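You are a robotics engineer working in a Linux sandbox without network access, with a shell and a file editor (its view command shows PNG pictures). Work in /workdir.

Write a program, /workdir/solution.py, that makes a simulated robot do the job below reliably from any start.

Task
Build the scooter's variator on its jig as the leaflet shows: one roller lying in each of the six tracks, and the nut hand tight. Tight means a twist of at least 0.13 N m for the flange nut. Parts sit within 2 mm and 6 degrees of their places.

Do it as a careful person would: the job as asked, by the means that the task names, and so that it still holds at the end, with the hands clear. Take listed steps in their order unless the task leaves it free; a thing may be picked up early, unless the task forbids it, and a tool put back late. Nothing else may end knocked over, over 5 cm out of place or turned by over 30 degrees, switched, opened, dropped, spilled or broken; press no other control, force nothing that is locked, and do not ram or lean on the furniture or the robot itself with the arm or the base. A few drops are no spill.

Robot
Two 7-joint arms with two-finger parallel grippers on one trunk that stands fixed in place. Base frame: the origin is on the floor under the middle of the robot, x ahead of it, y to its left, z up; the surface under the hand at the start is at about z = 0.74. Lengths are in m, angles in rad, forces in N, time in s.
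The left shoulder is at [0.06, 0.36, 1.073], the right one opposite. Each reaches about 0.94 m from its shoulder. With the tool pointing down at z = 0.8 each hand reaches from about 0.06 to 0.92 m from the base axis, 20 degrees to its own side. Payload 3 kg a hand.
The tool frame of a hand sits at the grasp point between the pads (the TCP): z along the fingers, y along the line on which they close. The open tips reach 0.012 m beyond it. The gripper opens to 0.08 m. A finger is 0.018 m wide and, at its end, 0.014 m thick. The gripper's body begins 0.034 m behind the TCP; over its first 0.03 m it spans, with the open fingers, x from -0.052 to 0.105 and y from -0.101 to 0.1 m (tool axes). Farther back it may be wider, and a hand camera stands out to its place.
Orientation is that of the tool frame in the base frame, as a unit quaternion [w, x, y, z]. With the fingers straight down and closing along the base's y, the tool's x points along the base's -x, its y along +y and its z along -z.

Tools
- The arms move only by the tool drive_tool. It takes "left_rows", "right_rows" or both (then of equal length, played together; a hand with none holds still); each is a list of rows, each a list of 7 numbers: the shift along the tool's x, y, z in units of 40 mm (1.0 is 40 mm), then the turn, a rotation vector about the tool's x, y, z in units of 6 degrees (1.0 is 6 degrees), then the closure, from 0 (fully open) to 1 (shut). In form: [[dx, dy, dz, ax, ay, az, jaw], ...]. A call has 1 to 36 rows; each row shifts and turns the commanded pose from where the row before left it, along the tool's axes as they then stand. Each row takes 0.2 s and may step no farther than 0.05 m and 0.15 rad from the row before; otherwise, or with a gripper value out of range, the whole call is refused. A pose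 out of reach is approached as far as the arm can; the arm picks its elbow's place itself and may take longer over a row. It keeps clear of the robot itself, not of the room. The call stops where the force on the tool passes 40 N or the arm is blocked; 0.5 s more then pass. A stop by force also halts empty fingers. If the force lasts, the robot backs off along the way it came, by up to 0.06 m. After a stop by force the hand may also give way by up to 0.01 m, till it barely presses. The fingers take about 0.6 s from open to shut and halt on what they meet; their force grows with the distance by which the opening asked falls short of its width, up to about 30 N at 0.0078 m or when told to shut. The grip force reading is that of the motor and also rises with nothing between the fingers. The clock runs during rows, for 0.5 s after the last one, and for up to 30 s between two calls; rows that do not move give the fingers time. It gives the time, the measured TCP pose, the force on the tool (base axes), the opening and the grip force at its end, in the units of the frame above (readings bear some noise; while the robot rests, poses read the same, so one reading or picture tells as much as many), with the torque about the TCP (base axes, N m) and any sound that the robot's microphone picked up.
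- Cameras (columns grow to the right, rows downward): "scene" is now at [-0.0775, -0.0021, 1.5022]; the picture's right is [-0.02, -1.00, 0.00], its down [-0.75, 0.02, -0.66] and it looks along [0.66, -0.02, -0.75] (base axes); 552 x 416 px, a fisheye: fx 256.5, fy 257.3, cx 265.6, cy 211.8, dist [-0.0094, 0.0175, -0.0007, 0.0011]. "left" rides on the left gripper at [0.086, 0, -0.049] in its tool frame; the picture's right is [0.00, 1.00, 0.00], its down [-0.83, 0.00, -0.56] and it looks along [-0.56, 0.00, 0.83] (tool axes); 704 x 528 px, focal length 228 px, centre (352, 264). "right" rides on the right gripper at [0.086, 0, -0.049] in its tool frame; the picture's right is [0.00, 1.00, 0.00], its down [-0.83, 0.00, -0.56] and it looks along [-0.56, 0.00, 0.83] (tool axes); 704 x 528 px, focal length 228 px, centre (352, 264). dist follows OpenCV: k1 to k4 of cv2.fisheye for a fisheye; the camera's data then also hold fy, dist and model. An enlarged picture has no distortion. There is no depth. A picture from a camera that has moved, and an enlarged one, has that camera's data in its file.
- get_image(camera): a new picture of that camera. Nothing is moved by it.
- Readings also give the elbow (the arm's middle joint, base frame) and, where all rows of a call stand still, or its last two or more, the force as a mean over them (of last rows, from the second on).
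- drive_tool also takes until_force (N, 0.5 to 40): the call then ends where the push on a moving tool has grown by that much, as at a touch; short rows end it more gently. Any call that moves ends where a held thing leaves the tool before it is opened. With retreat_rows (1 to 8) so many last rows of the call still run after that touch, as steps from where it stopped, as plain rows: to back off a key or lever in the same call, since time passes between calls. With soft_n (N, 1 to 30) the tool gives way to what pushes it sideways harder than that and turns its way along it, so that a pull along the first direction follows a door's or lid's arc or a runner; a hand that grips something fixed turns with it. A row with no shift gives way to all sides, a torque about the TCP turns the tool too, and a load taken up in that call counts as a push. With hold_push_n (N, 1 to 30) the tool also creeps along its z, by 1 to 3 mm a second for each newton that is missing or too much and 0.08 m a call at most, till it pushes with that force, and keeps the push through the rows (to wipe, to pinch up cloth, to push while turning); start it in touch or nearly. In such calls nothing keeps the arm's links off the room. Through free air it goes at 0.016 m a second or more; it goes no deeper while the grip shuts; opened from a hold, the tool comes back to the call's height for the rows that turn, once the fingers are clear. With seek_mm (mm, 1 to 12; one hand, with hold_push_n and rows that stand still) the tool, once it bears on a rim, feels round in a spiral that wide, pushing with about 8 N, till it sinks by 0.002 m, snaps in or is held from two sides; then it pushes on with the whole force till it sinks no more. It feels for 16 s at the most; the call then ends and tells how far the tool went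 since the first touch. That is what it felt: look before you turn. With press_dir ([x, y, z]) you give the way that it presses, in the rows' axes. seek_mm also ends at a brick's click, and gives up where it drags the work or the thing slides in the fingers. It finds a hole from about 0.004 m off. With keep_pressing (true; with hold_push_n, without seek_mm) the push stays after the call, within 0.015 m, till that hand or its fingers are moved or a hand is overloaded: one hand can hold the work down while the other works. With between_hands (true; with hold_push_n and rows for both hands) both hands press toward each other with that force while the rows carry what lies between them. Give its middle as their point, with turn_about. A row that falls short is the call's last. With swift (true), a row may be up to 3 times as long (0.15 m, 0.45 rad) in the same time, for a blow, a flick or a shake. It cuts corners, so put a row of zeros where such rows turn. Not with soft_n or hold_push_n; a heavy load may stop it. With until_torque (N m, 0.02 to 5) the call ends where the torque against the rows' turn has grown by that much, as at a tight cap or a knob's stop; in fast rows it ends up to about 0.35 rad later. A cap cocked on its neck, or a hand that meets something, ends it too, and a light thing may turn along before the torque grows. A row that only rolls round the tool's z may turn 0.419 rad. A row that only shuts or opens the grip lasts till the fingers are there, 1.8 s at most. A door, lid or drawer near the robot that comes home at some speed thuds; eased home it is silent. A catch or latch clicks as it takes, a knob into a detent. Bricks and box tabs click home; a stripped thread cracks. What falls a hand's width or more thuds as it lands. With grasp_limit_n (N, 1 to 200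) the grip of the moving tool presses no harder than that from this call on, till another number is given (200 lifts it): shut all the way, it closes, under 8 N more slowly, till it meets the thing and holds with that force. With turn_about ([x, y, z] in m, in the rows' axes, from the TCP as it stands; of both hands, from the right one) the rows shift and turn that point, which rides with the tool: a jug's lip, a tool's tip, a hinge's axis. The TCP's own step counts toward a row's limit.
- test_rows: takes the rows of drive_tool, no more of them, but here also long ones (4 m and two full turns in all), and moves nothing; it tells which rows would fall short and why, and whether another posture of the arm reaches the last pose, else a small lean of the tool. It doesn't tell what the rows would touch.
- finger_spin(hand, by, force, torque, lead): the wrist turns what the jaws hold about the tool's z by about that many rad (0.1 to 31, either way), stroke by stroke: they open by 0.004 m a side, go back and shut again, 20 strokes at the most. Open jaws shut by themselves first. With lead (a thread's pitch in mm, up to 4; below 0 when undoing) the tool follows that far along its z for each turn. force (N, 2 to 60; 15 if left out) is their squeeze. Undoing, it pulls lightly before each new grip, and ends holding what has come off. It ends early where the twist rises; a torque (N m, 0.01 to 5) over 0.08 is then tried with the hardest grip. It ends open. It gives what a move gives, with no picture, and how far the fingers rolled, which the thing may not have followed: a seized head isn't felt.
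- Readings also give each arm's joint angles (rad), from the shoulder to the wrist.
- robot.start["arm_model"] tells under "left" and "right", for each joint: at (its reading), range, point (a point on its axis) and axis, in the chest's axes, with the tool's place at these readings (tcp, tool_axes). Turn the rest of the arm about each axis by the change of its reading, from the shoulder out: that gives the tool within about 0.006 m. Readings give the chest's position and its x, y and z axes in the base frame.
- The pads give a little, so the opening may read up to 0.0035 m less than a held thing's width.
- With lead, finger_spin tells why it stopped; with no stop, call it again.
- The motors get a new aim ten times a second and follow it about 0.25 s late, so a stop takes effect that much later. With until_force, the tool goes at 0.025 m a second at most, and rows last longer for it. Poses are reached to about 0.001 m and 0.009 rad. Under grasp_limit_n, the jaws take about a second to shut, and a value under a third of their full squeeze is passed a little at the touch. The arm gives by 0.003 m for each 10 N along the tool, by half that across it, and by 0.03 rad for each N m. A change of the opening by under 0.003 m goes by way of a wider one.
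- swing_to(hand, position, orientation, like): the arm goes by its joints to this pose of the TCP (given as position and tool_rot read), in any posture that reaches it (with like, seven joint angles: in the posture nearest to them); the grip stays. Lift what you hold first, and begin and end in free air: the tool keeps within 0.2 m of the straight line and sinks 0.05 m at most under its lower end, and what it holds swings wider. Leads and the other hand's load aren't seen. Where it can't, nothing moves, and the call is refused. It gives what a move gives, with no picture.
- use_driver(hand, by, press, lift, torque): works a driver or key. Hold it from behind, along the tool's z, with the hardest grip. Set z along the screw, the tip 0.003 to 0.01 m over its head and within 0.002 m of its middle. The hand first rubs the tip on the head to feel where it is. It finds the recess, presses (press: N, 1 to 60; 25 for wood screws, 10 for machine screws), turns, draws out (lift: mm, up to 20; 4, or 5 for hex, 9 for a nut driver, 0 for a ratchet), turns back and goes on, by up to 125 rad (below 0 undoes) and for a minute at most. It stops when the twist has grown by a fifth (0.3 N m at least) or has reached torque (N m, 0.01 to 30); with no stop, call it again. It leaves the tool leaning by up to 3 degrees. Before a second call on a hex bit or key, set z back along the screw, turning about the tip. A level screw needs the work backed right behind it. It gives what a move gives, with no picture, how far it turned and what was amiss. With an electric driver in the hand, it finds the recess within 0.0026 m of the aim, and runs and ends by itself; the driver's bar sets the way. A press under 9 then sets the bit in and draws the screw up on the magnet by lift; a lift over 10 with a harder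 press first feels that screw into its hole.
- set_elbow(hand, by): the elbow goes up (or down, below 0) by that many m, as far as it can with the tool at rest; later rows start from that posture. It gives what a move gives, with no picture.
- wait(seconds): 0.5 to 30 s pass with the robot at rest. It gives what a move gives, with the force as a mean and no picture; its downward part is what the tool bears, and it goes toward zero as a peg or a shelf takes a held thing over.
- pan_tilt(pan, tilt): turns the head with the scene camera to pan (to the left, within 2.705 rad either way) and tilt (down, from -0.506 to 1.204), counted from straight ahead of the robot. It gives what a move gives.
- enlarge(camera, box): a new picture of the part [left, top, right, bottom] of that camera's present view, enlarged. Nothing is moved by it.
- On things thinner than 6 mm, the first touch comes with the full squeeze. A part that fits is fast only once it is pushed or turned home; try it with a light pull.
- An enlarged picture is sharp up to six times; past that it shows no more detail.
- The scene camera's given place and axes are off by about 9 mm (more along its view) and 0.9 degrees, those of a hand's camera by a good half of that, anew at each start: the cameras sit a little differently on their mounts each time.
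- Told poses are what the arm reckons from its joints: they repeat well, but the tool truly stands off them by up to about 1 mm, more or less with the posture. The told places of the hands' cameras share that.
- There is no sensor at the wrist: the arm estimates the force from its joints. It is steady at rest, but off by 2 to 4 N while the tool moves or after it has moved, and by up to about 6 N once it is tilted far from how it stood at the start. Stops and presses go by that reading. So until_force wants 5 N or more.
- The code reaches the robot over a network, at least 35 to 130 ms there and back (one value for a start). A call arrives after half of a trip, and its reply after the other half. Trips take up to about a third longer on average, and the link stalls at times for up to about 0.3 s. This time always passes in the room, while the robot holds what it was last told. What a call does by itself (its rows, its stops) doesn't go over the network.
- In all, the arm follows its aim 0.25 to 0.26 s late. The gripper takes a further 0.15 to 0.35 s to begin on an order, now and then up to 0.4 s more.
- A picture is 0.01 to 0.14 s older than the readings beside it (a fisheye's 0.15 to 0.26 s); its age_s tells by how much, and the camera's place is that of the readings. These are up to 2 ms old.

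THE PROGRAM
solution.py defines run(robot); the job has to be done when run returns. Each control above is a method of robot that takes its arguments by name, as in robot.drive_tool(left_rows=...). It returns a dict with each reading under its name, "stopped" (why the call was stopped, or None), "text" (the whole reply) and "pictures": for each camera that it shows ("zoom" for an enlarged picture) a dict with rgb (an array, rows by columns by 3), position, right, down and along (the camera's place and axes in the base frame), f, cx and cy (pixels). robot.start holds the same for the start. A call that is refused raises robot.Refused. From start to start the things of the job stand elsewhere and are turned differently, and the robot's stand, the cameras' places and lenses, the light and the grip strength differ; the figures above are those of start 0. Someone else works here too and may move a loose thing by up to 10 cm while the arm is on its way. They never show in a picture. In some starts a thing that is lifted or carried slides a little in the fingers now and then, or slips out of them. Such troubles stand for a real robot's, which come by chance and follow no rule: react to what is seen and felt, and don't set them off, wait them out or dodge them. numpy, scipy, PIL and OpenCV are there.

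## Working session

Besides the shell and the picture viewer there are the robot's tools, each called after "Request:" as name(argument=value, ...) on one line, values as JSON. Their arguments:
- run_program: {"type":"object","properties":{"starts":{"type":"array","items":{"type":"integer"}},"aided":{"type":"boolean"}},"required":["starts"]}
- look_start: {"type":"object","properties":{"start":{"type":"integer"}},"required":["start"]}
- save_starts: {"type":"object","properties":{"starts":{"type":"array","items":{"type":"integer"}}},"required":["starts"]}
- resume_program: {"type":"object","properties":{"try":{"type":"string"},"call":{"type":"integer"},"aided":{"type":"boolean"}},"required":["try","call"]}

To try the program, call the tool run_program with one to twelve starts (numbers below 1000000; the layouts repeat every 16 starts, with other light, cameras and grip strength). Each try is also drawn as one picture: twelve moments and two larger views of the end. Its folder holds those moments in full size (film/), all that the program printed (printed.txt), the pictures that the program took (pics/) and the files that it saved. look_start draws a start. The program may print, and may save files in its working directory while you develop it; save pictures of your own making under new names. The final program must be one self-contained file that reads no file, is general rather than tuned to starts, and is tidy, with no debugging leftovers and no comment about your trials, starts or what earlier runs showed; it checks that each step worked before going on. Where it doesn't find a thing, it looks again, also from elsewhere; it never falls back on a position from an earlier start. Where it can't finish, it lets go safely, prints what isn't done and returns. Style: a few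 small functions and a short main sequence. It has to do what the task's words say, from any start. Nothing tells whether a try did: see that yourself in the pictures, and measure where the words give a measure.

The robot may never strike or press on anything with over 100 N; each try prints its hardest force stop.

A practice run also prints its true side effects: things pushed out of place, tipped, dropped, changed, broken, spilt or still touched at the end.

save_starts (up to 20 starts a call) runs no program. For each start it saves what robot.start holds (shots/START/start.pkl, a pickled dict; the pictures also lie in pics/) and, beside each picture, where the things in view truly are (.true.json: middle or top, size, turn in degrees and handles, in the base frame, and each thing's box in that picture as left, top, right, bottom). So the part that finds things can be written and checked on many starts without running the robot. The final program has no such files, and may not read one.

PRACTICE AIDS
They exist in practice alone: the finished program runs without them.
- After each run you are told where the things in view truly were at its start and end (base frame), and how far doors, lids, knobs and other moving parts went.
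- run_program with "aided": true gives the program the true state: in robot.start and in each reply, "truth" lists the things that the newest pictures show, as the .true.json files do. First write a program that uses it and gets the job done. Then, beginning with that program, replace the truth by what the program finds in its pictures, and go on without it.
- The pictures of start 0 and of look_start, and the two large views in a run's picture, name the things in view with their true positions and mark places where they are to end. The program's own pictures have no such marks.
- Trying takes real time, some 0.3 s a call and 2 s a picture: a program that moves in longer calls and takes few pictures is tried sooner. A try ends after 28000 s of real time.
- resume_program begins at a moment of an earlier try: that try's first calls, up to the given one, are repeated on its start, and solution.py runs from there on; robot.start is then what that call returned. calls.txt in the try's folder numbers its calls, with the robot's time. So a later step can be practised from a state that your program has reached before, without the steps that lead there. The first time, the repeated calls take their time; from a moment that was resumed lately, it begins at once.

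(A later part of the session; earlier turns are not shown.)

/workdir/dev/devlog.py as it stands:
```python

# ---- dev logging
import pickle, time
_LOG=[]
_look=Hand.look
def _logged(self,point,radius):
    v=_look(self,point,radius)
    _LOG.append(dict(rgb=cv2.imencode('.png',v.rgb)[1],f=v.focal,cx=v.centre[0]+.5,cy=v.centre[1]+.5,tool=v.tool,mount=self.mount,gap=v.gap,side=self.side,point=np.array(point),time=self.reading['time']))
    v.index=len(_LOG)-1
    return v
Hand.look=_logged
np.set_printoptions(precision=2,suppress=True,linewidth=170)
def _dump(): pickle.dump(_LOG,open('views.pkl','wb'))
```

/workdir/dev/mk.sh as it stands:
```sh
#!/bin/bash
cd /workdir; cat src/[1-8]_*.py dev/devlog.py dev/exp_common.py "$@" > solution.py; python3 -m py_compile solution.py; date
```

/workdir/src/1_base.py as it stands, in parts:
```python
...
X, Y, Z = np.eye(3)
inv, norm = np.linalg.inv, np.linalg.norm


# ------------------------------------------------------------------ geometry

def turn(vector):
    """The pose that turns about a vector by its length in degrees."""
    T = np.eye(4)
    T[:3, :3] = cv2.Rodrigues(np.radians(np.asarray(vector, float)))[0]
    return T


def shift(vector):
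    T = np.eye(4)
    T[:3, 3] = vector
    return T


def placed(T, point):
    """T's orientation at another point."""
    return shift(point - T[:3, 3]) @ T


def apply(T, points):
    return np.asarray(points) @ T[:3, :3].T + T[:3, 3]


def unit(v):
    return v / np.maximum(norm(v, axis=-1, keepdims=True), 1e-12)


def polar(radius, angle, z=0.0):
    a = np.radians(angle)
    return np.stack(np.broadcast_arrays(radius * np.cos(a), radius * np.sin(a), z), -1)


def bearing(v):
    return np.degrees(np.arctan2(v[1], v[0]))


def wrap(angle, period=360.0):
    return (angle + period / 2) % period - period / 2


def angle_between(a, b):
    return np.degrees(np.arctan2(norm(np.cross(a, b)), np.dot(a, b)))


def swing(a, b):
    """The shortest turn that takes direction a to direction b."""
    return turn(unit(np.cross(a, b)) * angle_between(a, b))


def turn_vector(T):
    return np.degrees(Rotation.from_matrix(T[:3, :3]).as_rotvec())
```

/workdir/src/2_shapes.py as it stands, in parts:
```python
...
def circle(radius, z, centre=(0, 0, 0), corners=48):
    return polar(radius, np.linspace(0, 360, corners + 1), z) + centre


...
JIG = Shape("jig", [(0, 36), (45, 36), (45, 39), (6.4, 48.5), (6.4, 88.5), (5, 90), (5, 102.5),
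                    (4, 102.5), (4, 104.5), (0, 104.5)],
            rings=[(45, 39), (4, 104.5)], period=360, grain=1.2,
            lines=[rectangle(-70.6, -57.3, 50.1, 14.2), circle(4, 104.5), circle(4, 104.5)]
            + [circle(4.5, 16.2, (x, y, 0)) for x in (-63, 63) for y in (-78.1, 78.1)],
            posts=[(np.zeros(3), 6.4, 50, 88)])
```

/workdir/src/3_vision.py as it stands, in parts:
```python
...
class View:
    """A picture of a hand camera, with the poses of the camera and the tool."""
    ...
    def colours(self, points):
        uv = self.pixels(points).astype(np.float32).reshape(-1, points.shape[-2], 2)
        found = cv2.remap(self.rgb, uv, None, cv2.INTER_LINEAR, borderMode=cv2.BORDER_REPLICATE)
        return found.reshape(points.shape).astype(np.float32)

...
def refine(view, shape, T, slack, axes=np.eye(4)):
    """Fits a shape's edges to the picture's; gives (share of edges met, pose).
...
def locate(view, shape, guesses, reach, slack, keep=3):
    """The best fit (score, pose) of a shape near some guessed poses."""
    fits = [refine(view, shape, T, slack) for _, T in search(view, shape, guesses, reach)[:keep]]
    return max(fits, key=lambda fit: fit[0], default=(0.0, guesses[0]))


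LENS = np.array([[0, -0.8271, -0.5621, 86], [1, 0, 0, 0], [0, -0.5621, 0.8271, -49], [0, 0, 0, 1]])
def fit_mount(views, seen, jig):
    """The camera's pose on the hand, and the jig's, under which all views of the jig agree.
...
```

```bash
cd /workdir; cp -r src src_old; python3 - <<'E'
import re
s=open('src/1_base.py').read()
s=s.replace('''def polar(radius''','''def dot(a, b):
    return (a * b).sum(axis=-1)


def polar(radius''')
s=s.replace("np.arctan2(v[1], v[0])","np.arctan2(v[..., 1], v[..., 0])")
s=s.replace("np.arctan2(norm(np.cross(a, b)), np.dot(a, b))","np.arctan2(norm(np.cross(a, b), axis=-1), dot(a, b))")
s=s.replace('''inv, norm = np.linalg.inv, np.linalg.norm
''','''inv, norm = np.linalg.inv, np.linalg.norm
TABLE = 740.0


class Mishap(Exception):
    """A step went wrong, and may be tried again."""
''')
s=s.replace('''    """T's orientation at another point."""
    return shift(point - T[:3, 3]) @ T''','''    """T's orientation at another point."""
    return shift(np.asarray(point) - T[:3, 3]) @ T''')
open('src/1_base.py','w').write(s)
E
cat > src/4_hand.py <<'E'
# --------------------------------------------------------------------- hands

def attitude(yaw, tip=0.0):
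    """The tool pointing down, turned by yaw and tipped about its closing line (camera up)."""
    return turn(Z * yaw) @ turn(Y * (180 + tip))


class Hand:
    """One arm with its gripper and camera."""

    def __init__(self, robot, side):
        self.robot, self.side = robot, side
        self.sign = 1 if side == "left" else -1
        self.shoulder = np.array([60, 360 * self.sign, 1073])
        self.reading, self.mount, self.jaw = robot.start, LENS, 0.0
        self.aim = self.pose

    def read(self, name):
        return self.reading[f"{self.side}_{name}"]

    @property
    def pose(self):
        T = shift(np.array(self.read("position")) * 1000)
        T[:3, :3] = Rotation.from_quat(np.roll(self.read("tool_rot"), -1)).as_matrix()
        return T

    @property
    def gap(self):
        return self.read("width") * 1000

    def posture(self, T):
        """Shoulder to wrist distance, and the three wrist angles, with the elbow up."""
        z = T[..., :3, 2]
        forearm = flange = T[..., :3, 3] - 207 * z - self.shoulder
        for _ in range(4):
            out = unit(forearm - z * dot(forearm, z)[..., None])
            wrist = flange - 88 * out
            length = norm(wrist, axis=-1)
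            bend = 0.21 + np.arccos(np.minimum((length ** 2 + 392.8 ** 2 - 326.6 ** 2) / (785.6 * length), 1))
            hinge = unit(np.cross(Z, wrist))
            forearm = unit(wrist * np.cos(bend)[..., None] + np.cross(hinge, wrist) * np.sin(bend)[..., None])
        roll = -self.sign * np.degrees(np.arctan2(dot(T[..., :3, 1], out), -dot(T[..., :3, 0], out)))
        return length, angle_between(hinge, np.cross(out, z)), angle_between(forearm, z), wrap(roll + 45) - 45

    def strain(self, T):
        """How awkward poses are: 0 is easy, and 1 is the limit of the arm."""
        length, twist, bend, roll = self.posture(T)
        parts = [(length - 660) / 54, (360 - length) / 80, (twist - 25) / 75, (35 - bend) / 25,
                 (np.abs(roll + 45) - 115) / 40]
        return norm(np.maximum(parts, 0), axis=0)

    def split(self, T):
        """An orientation as a lean from straight down and a yaw within the wrist's range."""
        lean = swing(-Z, T[:3, 2])
        yaw = bearing(-(inv(lean) @ T)[:3, 0])
        nominal = bearing(T[:3, 3] - self.shoulder) + self.sign * self.posture(T)[3]
        return turn_vector(lean), nominal + wrap(yaw - nominal)

    def path(self, start, end, step):
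        """Poses from start to end, eased at both ends, that keep the wrist in its range."""
        (lean, yaw), (lean_end, yaw_end) = self.split(start), self.split(end)
        way = end[:3, 3] - start[:3, 3]
        ease = 0.7 if step > 10 else 0.0
        rows = max(norm(way) / step, np.hypot(norm(lean_end - lean), yaw_end - yaw) / 8)
        parts = np.linspace(0, 1, int(rows * (1 + 0.57 * ease)) + 2)[1:]
        return [shift(start[:3, 3] + way * s) @ turn(lean + (lean_end - lean) * s)
                @ attitude(yaw + (yaw_end - yaw) * s)
                for s in (1 - ease) * parts + ease * parts ** 2 * (3 - 2 * parts)]

    def play(self, poses, trust=0.0, **options):
        """Drives through the poses; gives the reason for a stop, if any."""
        steps = [inv(a) @ b for a, b in zip([self.aim] + poses, poses)]
        rows = [[*(T[:3, 3] / 40).tolist(), *(turn_vector(T) / 6).tolist(), self.jaw] for T in steps]
        for k in range(0, len(rows), 36):
            self.reading = self.robot.drive_tool(**{f"{self.side}_rows": rows[k:k + 36]}, **options)
            if self.reading["stopped"]:
                self.aim = self.pose
                return self.reading["stopped"]
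        self.aim = poses[-1]
        miss = inv(self.aim) @ self.pose
        self.aim = self.aim @ shift(trust * miss[:3, 3]) @ turn(trust * turn_vector(miss))
        return None

    def move(self, *goals, step=45.0, **options):
        ends = (self.aim,) + goals
        poses = [T for a, b in zip(ends, goals) for T in self.path(a, b, step)]
        return self.play(poses + ([] if options else poses[-1:]), 0.0 if options else 0.3, **options)

    def settle(self, goal, within, axes=np.eye(3)[:2]):
        """Comes in anew, always from the same side, till the tool is close enough along some axes."""
        for _ in range(8):
            miss = self.pose[:3, 3] - goal[:3, 3]
            if norm(axes @ miss) < within:
                return
            self.aim = placed(self.aim, self.aim[:3, 3] + 0.7 * (self.pose - self.aim)[:3, 3])
            self.play([shift((-1.5, 1.5, 2)) @ goal] * 2 + [goal] * 3)

    def set_gap(self, gap, **options):
        self.jaw = float(np.clip(1 - gap / 80, 0, 1))
        self.play([self.aim], **options)

    def rest(self):
        self.reading = self.robot.wait(seconds=0.5)

    def park(self):
        self.jaw = 0.0
        spot = shift((400, 480 * self.sign, 1000)) @ attitude(0)
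        if norm(self.aim - spot) > 5:
            self.move(spot)

    def facing(self, point, distance, yaw, tip=0.0):
        """The nearest easy pose to that from which the camera faces a point."""
        camera = attitude(yaw, tip) @ self.mount
        T = placed(attitude(yaw, tip), point - distance * camera[:3, 2] - camera[:3, 3])
        back = unit((self.shoulder - point) * (1, 1, 0))
        poses = np.array([shift(back * pull) @ T for pull in range(0, 300, 10)])
        return poses[np.maximum(self.strain(poses), 0.8).argmin()]

    def look(self, point, radius):
        """An enlarged view of what lies within a radius of a point."""
        q = apply(inv(self.pose @ self.mount), np.vstack([circle(radius, 0), circle(0, radius / 2)]) + point)
        uv = np.clip(q[:, :2] / np.maximum(q[:, 2:], 1) * 228 + (352, 264), 0, (704, 528))
        half = np.array([352, 264]) * max(1 / 6, *np.ptp(uv, axis=0) / (704, 528))
        middle = np.clip((uv.min(axis=0) + uv.max(axis=0)) / 2, half, (704, 528) - half)
        box = [*(middle - half).tolist(), *(middle + half).tolist()]
        picture = self.robot.enlarge(camera=self.side, box=box)["pictures"]["zoom"]
        lens = np.eye(4)
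        lens[:3, :3] = Rotation.from_matrix(np.stack([picture[k] for k in ("right", "down", "along")], 1)).as_matrix()
        return View(picture, placed(lens @ inv(LENS), self.pose[:3, 3]), self.mount, self.gap)


E
cat > src/5_calib.py <<'E'
# --------------------------------------------------------- the jig and cameras

def spun(T, period, step):
    """A pose turned about its axis in steps, as far as that changes a shape's looks."""
    return [T @ turn(Z * angle) for angle in np.arange(0, max(period, 1), step)]


def red_patches(view):
    """The middles of red patches on the table, those nearest the size of the jig's base first."""
    grid = np.stack([*np.mgrid[300:1100:4, -500:500:4], np.full((200, 250), TABLE + 14)], -1)
    red, green, blue = np.moveaxis(view.colours(grid), -1, 0)
    mask = cv2.morphologyEx(np.uint8((red > 1.5 * green) & (red > 1.4 * blue)), cv2.MORPH_CLOSE, np.ones((3, 3)))
    boxes = [cv2.minAreaRect(c) for c in cv2.findContours(mask, cv2.RETR_EXTERNAL, cv2.CHAIN_APPROX_NONE)[0]]
    boxes.sort(key=lambda box: norm(4 * np.sort(box[1]) - (150, 180)))
    return [grid[round(row), round(column)] - Z * 14 for (column, row), _, _ in boxes[:2]]


def find_jig(hand):
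    for y in (-100, 100, -300):
        hand.move(shift((600, y, 1050)) @ attitude(0))
        for point in red_patches(hand.look(np.array([700, y, TABLE]), 500)):
            score, jig = locate(hand.look(point, 130), JIG, spun(shift(point), 360, 5), 30, (9, 9, 9, 1, 1, 4))
            print('jig', point, round(score, 2), jig[:3, 3], bearing(jig[:3, 0]))
            if score > 0.4:
                return shift(jig[:3, 3] * (1, 1, 0) + Z * TABLE) @ turn(Z * bearing(jig[:3, 0]))
    raise Mishap("the jig is not to be seen")


def calibrate(hand, jig):
    """Looks at the jig from all round; sets the camera's mount and the jig's pose for this arm."""
    point = jig[:3, 3] + Z * 40
    views, seen = [], []
    for yaw, tip, distance in ((-170, 25, 220), (-110, 0, 200), (-50, 15, 260), (90, 10, 200), (30, -20, 200),
                               (0, 0, 200)):
        hand.move(hand.facing(point, distance, bearing(point - hand.shoulder) + hand.sign * yaw, tip))
        view = hand.look(point - Z * 20, 105)
        score, T = locate(view, JIG, [jig @ turn(Z * a) for a in (-2, 0, 2)], 25, (9, 9, 9, 2, 2, 2))
        score, T = refine(view, JIG, T, (9, 9, 9, 2, 2, 2))
        st(hand, 'cal %d %.2f %s' % (view.index, score, T[:3, 3]))
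        if score > 0.4:
            views.append(view)
            seen.append(T)
    if len(views) < 4:
        raise Mishap(f"the {hand.side} camera does not make out the jig")
    hand.mount, hand.jig, errors = fit_mount(views, seen, jig)
    print('mount', hand.side, (inv(LENS) @ hand.mount)[:3, 3], turn_vector(inv(LENS) @ hand.mount), 'jig', hand.jig[:3, 3], bearing(hand.jig[:3, 0]), errors)


E
cat > dev/exp_common.py <<'E'

def st(h,tag,goal=None):
    e='err %s %s'%(h.pose[:3,3]-(h.aim if goal is None else goal)[:3,3],turn_vector(h.pose@inv(h.aim if goal is None else goal)))
    extra=[l for l in h.reading['text'].split('\n') if not l.startswith(('time','left','right','chest','head'))]
    print(tag,'t',h.reading['time'],h.pose[:3,3],e,'gap %.1f'%h.gap,'F',h.read('wrist_force'),'M',h.read('wrist_torque'),'post',np.array(h.posture(h.pose)).round(),'q',np.degrees(h.read('joint angles')).round(),extra or '')
def run(robot):
    t0=time.time()
    try: body(robot)
    finally: _dump(); print('real',time.time()-t0,time.strftime('%X'))
E
cat > dev/e8.py <<'E'
def body(robot):
    L,R=Hand(robot,'left'),Hand(robot,'right')
    L.park(); J=find_jig(R)
    for h,o in ((R,L),(L,R)):
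        o.park(); calibrate(h,J)
        for y in (95,285,475):
            p=apply(h.jig,(-40,y*h.sign,0))
            h.move(h.facing(p,320,0)); st(h,'station')
            for x in (-145,35): h.look(apply(h.jig,(x,y*h.sign,0)),115)
            if y==285: h.look(apply(h.jig,(-75,y*h.sign,0)),220)
    _LOG[0]['jigs']=dict(left=L.jig,right=R.jig)
E
dev/mk.sh dev/e8.py
```

```text
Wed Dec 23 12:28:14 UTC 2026
```

Request:
run_program(starts=[16,29,25,20])

```text
start 16: the program ran to its end; ended at 74 s after 50 calls; force stops 0; side effects: none; picture: runs/015_start16/film.png
truly, at the start (base frame, m): dark shim middle [0.554, 0.353, 0.763], turned -86.0 degrees; steel sleeve middle [0.658, 0.434, 0.754], turned 30.0 degrees; sliding sheave middle [0.656, 0.33, 0.771], turned -86.0 degrees; ramp plate middle [0.661, 0.195, 0.77], turned -86.0 degrees; bright washer middle [0.563, 0.224, 0.763], turned -86.0 degrees; roller weight middle [0.511, -0.388, 0.748], turned 154.0 degrees; roller weight middle [0.524, -0.195, 0.748], turned -29.0 degrees; roller weight middle [0.606, -0.306, 0.76], turned 102.0 degrees; roller weight middle [0.739, -0.196, 0.76], turned 149.0 degrees; roller weight middle [0.52, -0.35, 0.748], turned 170.0 degrees; roller weight middle [0.706, -0.304, 0.76], turned 156.0 degrees; guide bush middle [0.564, -0.299, 0.759], turned 157.0 degrees; guide bush middle [0.671, -0.122, 0.747], turned -77.0 degrees; guide bush middle [0.551, -0.096, 0.747], turned 28.0 degrees; flange nut middle [0.614, 0.061, 0.747], turned -14.0 degrees; roller board middle [0.64, -0.285, 0.749], turned -90.0 degrees
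truly, at the end (base frame, m): dark shim middle [0.554, 0.353, 0.763], turned -86.0 degrees; steel sleeve middle [0.658, 0.434, 0.754], turned 30.0 degrees; sliding sheave middle [0.656, 0.33, 0.771], turned -86.0 degrees; ramp plate middle [0.661, 0.195, 0.77], turned -86.0 degrees; bright washer middle [0.563, 0.224, 0.763], turned -86.0 degrees; roller weight middle [0.511, -0.388, 0.748], turned 154.0 degrees; roller weight middle [0.524, -0.195, 0.748], turned -29.0 degrees; roller weight middle [0.606, -0.306, 0.76], turned 102.0 degrees; roller weight middle [0.739, -0.196, 0.76], turned 149.0 degrees; roller weight middle [0.52, -0.35, 0.748], turned 170.0 degrees; roller weight middle [0.706, -0.304, 0.76], turned 156.0 degrees; guide bush middle [0.564, -0.299, 0.759], turned 157.0 degrees; guide bush middle [0.671, -0.122, 0.747], turned -77.0 degrees; guide bush middle [0.551, -0.096, 0.747], turned 28.0 degrees; flange nut middle [0.614, 0.061, 0.747], turned -14.0 degrees; sheave board middle [0.621, 0.258, 0.753], turned -86.0 degrees
.  27.] 
station t 36.1 [ 578.9 -293.   963. ] err [-0.4   0.19 -0.02] [-0.24 -0.08  0.08] gap 80.0 F [-0.4, 0.8, -0.3] M [0.02, 0.1, 0.08] post [446.   1.  45.   8.] q [ 12.   4.  -5. 131.   0.  45.   7.] 
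station t 38.4 [ 578.9 -483.1  963. ] err [-0.28  0.12 -0.02] [ 0.08  0.   -0.08] gap 80.0 F [1.0, 0.3, 1.0] M [0.09, 0.26, -0.01] post [456.   0.  46. -13.] q [  1.   6. -14. 129.   2.  46. -15.] 
cal 15 0.95 [715.51  -7.87 735.04] t 49.2 [692.9  -1.  916.3] err [ 0.09 -0.13 -0.08] [ 0.06  0.11 -0.03] gap 80.0 F [-0.3, 0.7, -1.0] M [-0.18, -0.08, 0.02] post [ 564.   13.   19. -158.] q [  28.   33.    1.  104.  -14.   19. -158.] 
cal 16 0.78 [712.7  -10.16 735.39] t 52.5 [733.1   8.5 895.8] err [-0.37 -0.39 -0.43] [-0.08 -0.03 -0.16] gap 80.0 F [0.8, 1.0, -0.8] M [-0.19, -0.01, 0.22] post [ 672.    0.   61. -112.] q [  29.   50.   -3.   69.    3.   61. -113.] 
cal 17 0.90 [715.59 -11.69 735.51] t 55.8 [710.5   6.  955.7] err [-0.2  -0.51 -0.18] [-0.04 -0.01  0.02] gap 80.0 F [0.2, 1.1, -1.0] M [-0.11, -0.07, 0.06] post [696.  11.  83. -46.] q [ 41.  52. -18.  57.   3.  82. -51.] 
cal 18 0.92 [717.91  -8.27 735.28] t 61.7 [710.5 -12.8 899. ] err [-0.16  0.27 -0.17] [ 0.01 -0.01  0.14] gap 80.0 F [0.8, 1.1, -1.0] M [-0.11, 0.15, 0.22] post [663.  11.  61.  83.] q [ 48.  52. -31.  71.  37.  67.  72.] 
cal 19 0.88 [720.43 -10.54 736.77] t 65.1 [648.7  -8.8 880.7] err [-0.16  0.01  0.24] [ 0.1   0.13 -0.08] gap 80.0 F [1.6, 1.3, -1.6] M [-0.2, 0.12, 0.1] post [557.  25.  27.  54.] q [ 65.  39. -34. 106.  18.  25.  25.] 
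cal 20 0.90 [717.64 -11.92 735.55] t 67.5 [690.5   5.6 895.7] err [-0.04  0.54 -0.5 ] [-0.23  0.06  0.07] gap 80.0 F [1.2, 1.8, -1.8] M [-0.13, 0.03, 0.18] post [636.   0.  55.  -0.] q [ 45.  44. -20.  82.  17.  57.  -9.] 
mount left [ 4.29  2.82 -5.45] [ 0.61 -0.68 -0.16] jig [715.8  -9.2 740.5] 0.4489305542886131 [0.2  0.11 0.22 0.13 0.2  0.08]
station t 69.7 [584.2  84.9 952. ] err [-0.38 -0.05  0.04] [-0.08 -0.24 -0.08] gap 80.0 F [0.5, 0.9, -1.4] M [-0.22, 0.03, 0.19] post [510.   0.  47.  28.] q [ 59.  18. -32. 117.  13.  48.  19.] 
station t 71.9 [583.3 275.6 952.4] err [0.04 0.44 0.32] [0.16 0.16 0.16] gap 80.0 F [0.7, 0.3, -1.0] M [0.03, 0.06, 0.01] post [451.   0.  44.  10.] q [ 48.   8. -39. 130.   7.  45.   4.] 
station t 74.2 [581.9 465.1 952.4] err [0.1  0.1  0.32] [0.   0.08 0.  ] gap 80.0 F [0.3, 0.3, -1.3] M [0.03, -0.03, 0.03] post [453.   0.  44. -11.] q [ 36.  10. -48. 129.  10.  45. -19.] 
real 97.80571556091309 12:30:38

start 29: the program ran to its end; ended at 74 s after 50 calls; force stops 0; side effects: none; picture: runs/015_start29/film.png
truly, at the start (base frame, m): dark shim middle [0.73, 0.265, 0.763], turned -90.0 degrees; steel sleeve middle [0.66, 0.147, 0.75], turned -93.0 degrees; sliding sheave middle [0.735, 0.362, 0.759], turned -124.0 degrees; ramp plate middle [0.826, 0.1, 0.771], turned -90.0 degrees; bright washer middle [0.73, 0.135, 0.763], turned -90.0 degrees; roller weight middle [0.658, -0.518, 0.748], turned -18.0 degrees; roller weight middle [0.68, -0.372, 0.748], turned 67.0 degrees; roller weight middle [0.851, -0.36, 0.76], turned 134.0 degrees; roller weight middle [0.66, -0.115, 0.748], turned -47.0 degrees; roller weight middle [0.751, -0.446, 0.76], turned -166.0 degrees; roller weight middle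 [0.754, -0.203, 0.748], turned -13.0 degrees; guide bush middle [0.798, -0.505, 0.759], turned 25.0 degrees; guide bush middle [0.758, -0.498, 0.759], turned -63.0 degrees; guide bush middle [0.723, -0.168, 0.747], turned 120.0 degrees; flange nut middle [0.776, 0.2, 0.759], turned -112.0 degrees; sheave board middle [0.79, 0.165, 0.753], turned -90.0 degrees
truly, at the end (base frame, m): dark shim middle [0.73, 0.265, 0.763], turned -90.0 degrees; steel sleeve middle [0.66, 0.147, 0.75], turned -93.0 degrees; sliding sheave middle [0.735, 0.362, 0.759], turned -124.0 degrees; ramp plate middle [0.826, 0.1, 0.771], turned -90.0 degrees; bright washer middle [0.73, 0.135, 0.763], turned -90.0 degrees; roller weight middle [0.658, -0.518, 0.748], turned -18.0 degrees; roller weight middle [0.68, -0.372, 0.748], turned 67.0 degrees; roller weight middle [0.851, -0.36, 0.76], turned 134.0 degrees; roller weight middle [0.66, -0.115, 0.748], turned -47.0 degrees; roller weight middle [0.751, -0.446, 0.76], turned -166.0 degrees; roller weight middle [0.754, -0.203, 0.748], turned -13.0 degrees; guide bush middle [0.798, -0.505, 0.759], turned 25.0 degrees; guide bush middle [0.758, -0.498, 0.759], turned -63.0 degrees; guide bush middle [0.723, -0.168, 0.747], turned 120.0 degrees; flange nut middle [0.776, 0.2, 0.759], turned -112.0 degrees; sheave board middle [0.79, 0.165, 0.753], turned -90.0 degrees
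n t 35.7 [ 730.1 -394.6  951. ] err [ 0.45 -0.12  0.42] [0.08 0.08 0.  ] gap 80.0 F [0.8, -0.5, -2.0] M [0.12, 0.19, 0.11] post [590.   0.  55.  -3.] q [-6. 28.  4. 97. -2. 55. -2.] 
station t 38.2 [ 729.4 -584.4  950.9] err [0.11 0.02 0.35] [0.08 0.08 0.  ] gap 80.0 F [0.8, 1.7, -2.1] M [-0.05, 0.18, 0.04] post [624.   0.  59. -19.] q [-19.  35.   0.  87.   0.  59. -19.] 
cal 15 0.95 [ 862.71 -110.13  752.95] t 49.8 [807.2 -81.5 916.3] err [-0.49 -0.09 -0.08] [-0.15  0.11  0.04] gap 80.0 F [-1.5, 0.3, 1.3] M [-0.13, -0.17, -0.05] post [ 702.    7.   42. -165.] q [  27.   62.    8.   52.  -16.   42. -162.] 
cal 16 0.85 [ 868.85 -107.05  751.42] t 53.1 [754.2 -17.4 896.9] err [ 0.18 -0.52  0.34] [-0.05 -0.1  -0.13] gap 80.0 F [-0.3, -0.7, 3.2] M [0.03, -0.13, -0.1] post [ 702.    0.   69. -112.] q [  27.   59.    3.   52.   -3.   69. -111.] 
cal 17 0.90 [ 867.18 -107.5   753.07] t 56.2 [705.   -3.4 955.7] err [-0.11  0.06 -0.18] [ 0.07 -0.11 -0.22] gap 80.0 F [0.9, 1.3, -0.1] M [-0.15, -0.03, 0.01] post [695.  11.  83. -46.] q [ 39.  51. -12.  57.  -2.  82. -49.] 
cal 18 0.89 [ 864.01 -109.05  753.27] t 62.1 [729.9 -39.1 898.7] err [-0.55 -0.39 -0.38] [ 0.25  0.08 -0.19] gap 80.0 F [0.7, 0.2, 0.9] M [-0.08, 0.06, -0.01] post [694.  11.  68.  84.] q [ 41.  58. -23.  56.  31.  71.  77.] 
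cal 19 0.85 [ 857.76 -108.77  750.64] t 65.5 [772.2 -93.4 880.8] err [-0.27  0.23  0.31] [0.03 0.13 0.05] gap 80.0 F [0.1, 0.3, 1.8] M [-0.08, 0.02, -0.06] post [702.  15.  49.  42.] q [ 46.  65. -24.  52.  12.  49.  32.] 
cal 20 0.87 [ 863.01 -105.88  752.55] t 67.8 [735.9 -35.4 896.9] err [-0.56 -0.04  0.34] [ 0.06 -0.1  -0.14] gap 80.0 F [-0.8, 0.0, 0.6] M [0.01, -0.06, -0.09] post [695.   0.  67.  -0.] q [ 37.  57. -13.  56.  12.  67.  -5.] 
mount left [-0.77 -2.91 11.52] [ 0.17 -0.15  0.77] jig [ 864.54 -110.04  740.87] -0.12883009192018097 [0.09 0.05 0.12 0.1  0.12 0.15]
station t 69.9 [727.9 -13.1 968.6] err [0.2  0.17 0.25] [-0.16  0.16  0.08] gap 80.0 F [0.6, 1.4, 2.0] M [-0.11, 0.01, -0.1] post [685.   0.  71.  29.] q [ 42.  49. -21.  62.  17.  72.  22.] 
station t 72.0 [728.  176.7 967.8] err [-0.03  0.03 -0.31] [0.08 0.08 0.  ] gap 80.0 F [0.2, -0.2, 0.3] M [0.12, 0.01, -0.09] post [614.   0.  59.  15.] q [ 35.  33. -24.  90.  15.  60.   7.] 
station t 74.3 [728.2 366.6 968.2] err [-0.19 -0.04 -0.03] [0.08 0.08 0.  ] gap 80.0 F [-2.2, -1.3, 1.2] M [0.07, -0.31, 0.0] post [590.   0.  57.  -0.] q [ 24.  30. -28.  97.  16.  58. -10.] 
real 98.52752041816711 12:30:47

start 25: the program ran to its end; ended at 75 s after 49 calls; force stops 0; side effects: none; picture: runs/015_start25/film.png
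truly, at the start (base frame, m): dark shim middle [0.696, 0.377, 0.763], turned -91.0 degrees; steel sleeve middle [0.811, 0.291, 0.766], turned -14.0 degrees; sliding sheave middle [0.764, 0.463, 0.759], turned 168.0 degrees; ramp plate middle [0.79, 0.211, 0.77], turned -91.0 degrees; bright washer middle [0.695, 0.247, 0.763], turned -91.0 degrees; roller weight middle [0.871, -0.151, 0.76], turned -124.0 degrees; roller weight middle [0.714, -0.111, 0.748], turned 179.0 degrees; roller weight middle [0.842, -0.254, 0.76], turned -47.0 degrees; roller weight middle [0.831, -0.423, 0.76], turned -175.0 degrees; roller weight middle [0.764, -0.184, 0.76], turned -179.0 degrees; roller weight middle [0.647, -0.234, 0.748], turned 146.0 degrees; guide bush middle [0.738, -0.402, 0.759], turned -119.0 degrees; guide bush middle [0.648, -0.415, 0.747], turned 137.0 degrees; guide bush middle [0.763, -0.088, 0.747], turned 56.0 degrees; flange nut middle [0.69, 0.024, 0.747], turned 156.0 degrees; sheave board middle [0.755, 0.276, 0.753], turned -91.0 degrees
truly, at the end (base frame, m): dark shim middle [0.696, 0.377, 0.763], turned -91.0 degrees; steel sleeve middle [0.811, 0.291, 0.766], turned -14.0 degrees; sliding sheave middle [0.764, 0.463, 0.759], turned 168.0 degrees; ramp plate middle [0.79, 0.211, 0.77], turned -91.0 degrees; bright washer middle [0.695, 0.247, 0.763], turned -91.0 degrees; roller weight middle [0.871, -0.151, 0.76], turned -124.0 degrees; roller weight middle [0.714, -0.111, 0.748], turned 179.0 degrees; roller weight middle [0.842, -0.254, 0.76], turned -47.0 degrees; roller weight middle [0.831, -0.423, 0.76], turned -175.0 degrees; roller weight middle [0.764, -0.184, 0.76], turned -179.0 degrees; roller weight middle [0.647, -0.234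, 0.748], turned 146.0 degrees; guide bush middle [0.738, -0.402, 0.759], turned -119.0 degrees; guide bush middle [0.648, -0.415, 0.747], turned 137.0 degrees; guide bush middle [0.763, -0.088, 0.747], turned 56.0 degrees; flange nut middle [0.69, 0.024, 0.747], turned 156.0 degrees; sheave board middle [0.755, 0.276, 0.753], turned -91.0 degrees
ion t 36.0 [ 738.  -292.7  958.4] err [ 0.27 -0.08  0.35] [ 0.08 -0.16  0.  ] gap 80.0 F [-0.8, -1.0, -0.1] M [0.1, -0.23, 0.02] post [600.   0.  56.   6.] q [ 5. 29.  1. 94. -1. 56.  6.] 
station t 38.5 [ 738.3 -482.4  958.5] err [0.23 0.13 0.42] [-0.    0.24  0.08] gap 80.0 F [1.2, -0.9, 0.0] M [0.14, -0.01, -0.08] post [610.   0.  58. -10.] q [ -8.  31.  -3.  91.   1.  58. -11.] 
cal 15 0.92 [859.61 -10.17 742.94] t 49.6 [841.4   1.8 916. ] err [-0.49 -0.   -0.29] [-0.05  0.23 -0.02] gap 80.0 F [0.2, 0.1, -0.1] M [0.09, -0.31, 0.28] post [ 694.    7.   40. -165.] q [  19.   60.   11.   57.  -20.   41. -160.] 
cal 16 0.86 [863.36 -13.81 743.63] t 53.1 [781.8  60.5 896.1] err [ 0.05 -0.06 -0.22] [ 0.21 -0.09 -0.  ] gap 80.0 F [1.1, -1.5, 0.1] M [0.25, -0.01, 0.14] post [ 694.    0.   67. -112.] q [  21.   56.    3.   58.   -3.   66. -111.] 
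cal 17 0.91 [867.01 -14.9  745.1 ] t 56.3 [740.7  64.5 956.8] err [-0.18  0.    0.59] [-0.1  -0.13 -0.07] gap 80.0 F [0.0, -0.6, -1.0] M [0.26, -0.26, -0.06] post [697.  11.  83. -46.] q [ 32.  52. -10.  56.  -4.  83. -49.] 
cal 18 0.90 [864.95  -5.94 743.52] t 62.4 [769.5  32.6 898.9] err [-0.33  0.22 -0.24] [ 0.02 -0.01 -0.1 ] gap 80.0 F [0.4, -0.5, 0.3] M [-0.02, 0.06, 0.13] post [695.  11.  68.  84.] q [ 34.  58. -21.  56.  29.  70.  77.] 
cal 19 0.87 [866.47  -7.97 744.67] t 65.8 [807.8 -14.6 880.4] err [-0.31 -0.31  0.03] [0.1  0.2  0.06] gap 80.0 F [1.0, -0.5, -0.9] M [0.1, 0.09, -0.02] post [695.  15.  47.  43.] q [ 40.  63. -21.  57.   9.  47.  33.] 
cal 20 0.88 [868.2  -10.06 744.74] t 68.3 [775.4  36.3 895.8] err [-0.16  0.15 -0.43] [-0.11 -0.14  0.08] gap 80.0 F [0.2, 0.7, -0.5] M [0.01, -0.06, -0.17] post [697.   0.  67.   0.] q [ 31.  58. -13.  55.  12.  68.  -4.] 
mount left [-2.03 -1.83  1.83] [ 0.8   0.13 -0.24] jig [864.75  -9.85 739.92] -0.041569477986383545 [0.14 0.1  0.18 0.14 0.07 0.25]
station t 70.3 [735.   86.9 960.2] err [-0.1   0.28 -0.3 ] [ 0.08 -0.08  0.08] gap 80.0 F [0.5, -1.2, -1.1] M [0.23, -0.03, 0.07] post [647.   0.  63.  22.] q [ 36.  40. -19.  79.  13.  63.  16.] 
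station t 72.6 [735.4 276.7 960.6] err [ 0.08  0.14 -0.02] [ 0.08 -0.16  0.08] gap 80.0 F [0.8, -1.1, 0.0] M [0.3, -0.12, -0.15] post [599.   0.  57.   7.] q [ 26.  31. -23.  94.  14.  58.  -1.] 
station t 75.1 [734.8 466.2 959.7] err [-0.43 -0.21 -0.65] [-0.08  0.24 -0.08] gap 80.0 F [0.6, -1.9, 0.0] M [0.38, -0.16, -0.22] post [604.   0.  58.  -9.] q [ 12.  32. -25.  93.  15.  59. -18.] 
real 97.63177514076233 12:30:38

start 20: the program ran to its end; ended at 72 s after 49 calls; force stops 0; side effects: none; picture: runs/015_start20/film.png
truly, at the start (base frame, m): dark shim middle [0.68, 0.415, 0.763], turned -90.0 degrees; steel sleeve middle [0.618, 0.254, 0.754], turned 94.0 degrees; sliding sheave middle [0.76, 0.488, 0.762], turned -100.0 degrees; ramp plate middle [0.776, 0.25, 0.771], turned -90.0 degrees; bright washer middle [0.68, 0.285, 0.763], turned -90.0 degrees; roller weight middle [0.756, -0.41, 0.748], turned -109.0 degrees; roller weight middle [0.604, -0.093, 0.748], turned 36.0 degrees; roller weight middle [0.771, -0.372, 0.76], turned -8.0 degrees; roller weight middle [0.658, -0.132, 0.76], turned -46.0 degrees; roller weight middle [0.658, -0.023, 0.748], turned 7.0 degrees; roller weight middle [0.713, -0.08, 0.748], turned -18.0 degrees; guide bush middle [0.595, -0.256, 0.747], turned 14.0 degrees; guide bush middle [0.711, -0.118, 0.759], turned -139.0 degrees; guide bush middle [0.791, -0.06, 0.747], turned -172.0 degrees; flange nut middle [0.61, -0.012, 0.747], turned 0.0 degrees; roller board middle [0.74, -0.235, 0.749], turned -90.0 degrees
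truly, at the end (base frame, m): dark shim middle [0.68, 0.415, 0.763], turned -90.0 degrees; steel sleeve middle [0.618, 0.254, 0.754], turned 94.0 degrees; sliding sheave middle [0.76, 0.488, 0.762], turned -100.0 degrees; ramp plate middle [0.776, 0.25, 0.771], turned -90.0 degrees; bright washer middle [0.68, 0.285, 0.763], turned -90.0 degrees; roller weight middle [0.756, -0.41, 0.748], turned -109.0 degrees; roller weight middle [0.604, -0.093, 0.748], turned 36.0 degrees; roller weight middle [0.771, -0.372, 0.76], turned -8.0 degrees; roller weight middle [0.658, -0.132, 0.76], turned -46.0 degrees; roller weight middle [0.658, -0.023, 0.748], turned 7.0 degrees; roller weight middle [0.713, -0.08, 0.748], turned -18.0 degrees; guide bush middle [0.595, -0.256, 0.747], turned 14.0 degrees; guide bush middle [0.711, -0.118, 0.759], turned -139.0 degrees; guide bush middle [0.791, -0.06, 0.747], turned -172.0 degrees; flange nut middle [0.61, -0.012, 0.747], turned 0.0 degrees; sheave board middle [0.74, 0.315, 0.753], turned -90.0 degrees
.  4. 93. -3. 56. 28.] 
station t 34.7 [ 678.  -246.9  945.5] err [ 0.08  0.04 -0.28] [-0.16  0.08  0.08] gap 80.1 F [2.1, 0.4, 1.0] M [-0.25, 0.14, 0.14] post [547.   0.  50.  10.] q [ 10.  22.   1. 108.  -1.  50.  11.] 
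station t 36.8 [ 677.7 -437.1  945.1] err [-0.1  -0.1  -0.56] [-0.08  0.08  0.08] gap 80.1 F [2.5, 1.2, 1.2] M [-0.17, 0.06, 0.13] post [541.   0.  50.  -7.] q [ -3.  21.  -4. 110.   2.  50.  -8.] 
cal 15 0.93 [810.64  43.19 734.96] t 48.0 [786.7  42.9 916.3] err [-0.74 -0.68 -0.08] [-0.15  0.02 -0.09] gap 80.1 F [-0.9, 4.3, -0.3] M [-0.32, 0.12, -0.32] post [ 627.    9.   27. -162.] q [  16.   44.   10.   85.  -21.   28. -155.] 
cal 16 0.85 [810.41  37.6  736.93] t 51.3 [789.9  73.7 895.7] err [-0.45 -0.11 -0.5 ] [-0.07 -0.03 -0.09] gap 80.1 F [-0.6, 0.6, -1.3] M [-0.06, -0.14, 0.04] post [ 696.    0.   67. -112.] q [  20.   57.    3.   56.   -3.   67. -111.] 
cal 17 0.85 [815.86  36.45 735.8 ] t 54.4 [750.   76.1 956.2] err [ 0.2  -0.6   0.17] [-0.03 -0.06  0.01] gap 80.1 F [1.0, 0.7, -0.5] M [0.03, 0.06, -0.08] post [701.  11.  85. -46.] q [ 30.  53. -10.  53.  -3.  84. -49.] 
cal 18 0.91 [817.49  46.93 736.13] t 60.3 [779.2  45.5 898.8] err [-0.12  0.12 -0.31] [ 0.03 -0.05  0.08] gap 80.1 F [-2.0, 1.3, -0.3] M [-0.15, -0.05, 0.03] post [698.  11.  68.  84.] q [ 32.  59. -21.  54.  29.  71.  78.] 
cal 19 0.40 [809.95  41.06 743.85] t 63.6 [745.2  31.4 880.7] err [0.11 0.15 0.24] [-0.15 -0.14 -0.14] gap 80.1 F [-1.3, 1.4, 1.3] M [0.09, -0.06, -0.21] post [618.  20.  33.  49.] q [ 47.  46. -24.  89.  10.  32.  31.] 
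cal 20 0.90 [820.95  39.4  737.12] t 65.9 [784.7  49.2 896.5] err [-0.17 -0.03  0.06] [0.03 0.16 0.09] gap 80.1 F [-1.3, 1.3, -0.9] M [0.06, -0.14, -0.09] post [702.   0.  69.   0.] q [ 29.  59. -11.  52.  10.  69.  -3.] 
mount left [-1.14 -1.34 -6.38] [0.44 0.33 0.01] jig [814.99  41.96 740.65] 0.1177216029769648 [0.15 0.12 0.12 0.15 0.18]
station t 67.8 [687.5 135.9 953.5] err [-0.12 -0.21  0.22] [0.08 0.   0.08] gap 80.1 F [1.0, 0.3, 1.1] M [0.13, 0.18, -0.08] post [585.   0.  55.  20.] q [ 35.  28. -18.  98.  10.  55.  14.] 
station t 69.9 [687.4 326.2 954. ] err [0.08 0.   0.57] [0. 0. 0.] gap 80.1 F [-0.7, 0.3, -0.7] M [0.07, 0.0, -0.07] post [547.   0.  51.   3.] q [ 24.  23. -23. 108.  11.  52.  -4.] 
station t 72.2 [687.2 516.  953.6] err [ 0.22 -0.14  0.29] [0. 0. 0.] gap 80.1 F [0.3, -0.2, -0.4] M [0.05, 0.23, -0.28] post [565.   0.  53. -14.] q [ 10.  27. -27. 103.  15.  54. -23.] 
real 94.67093300819397 12:30:42
```

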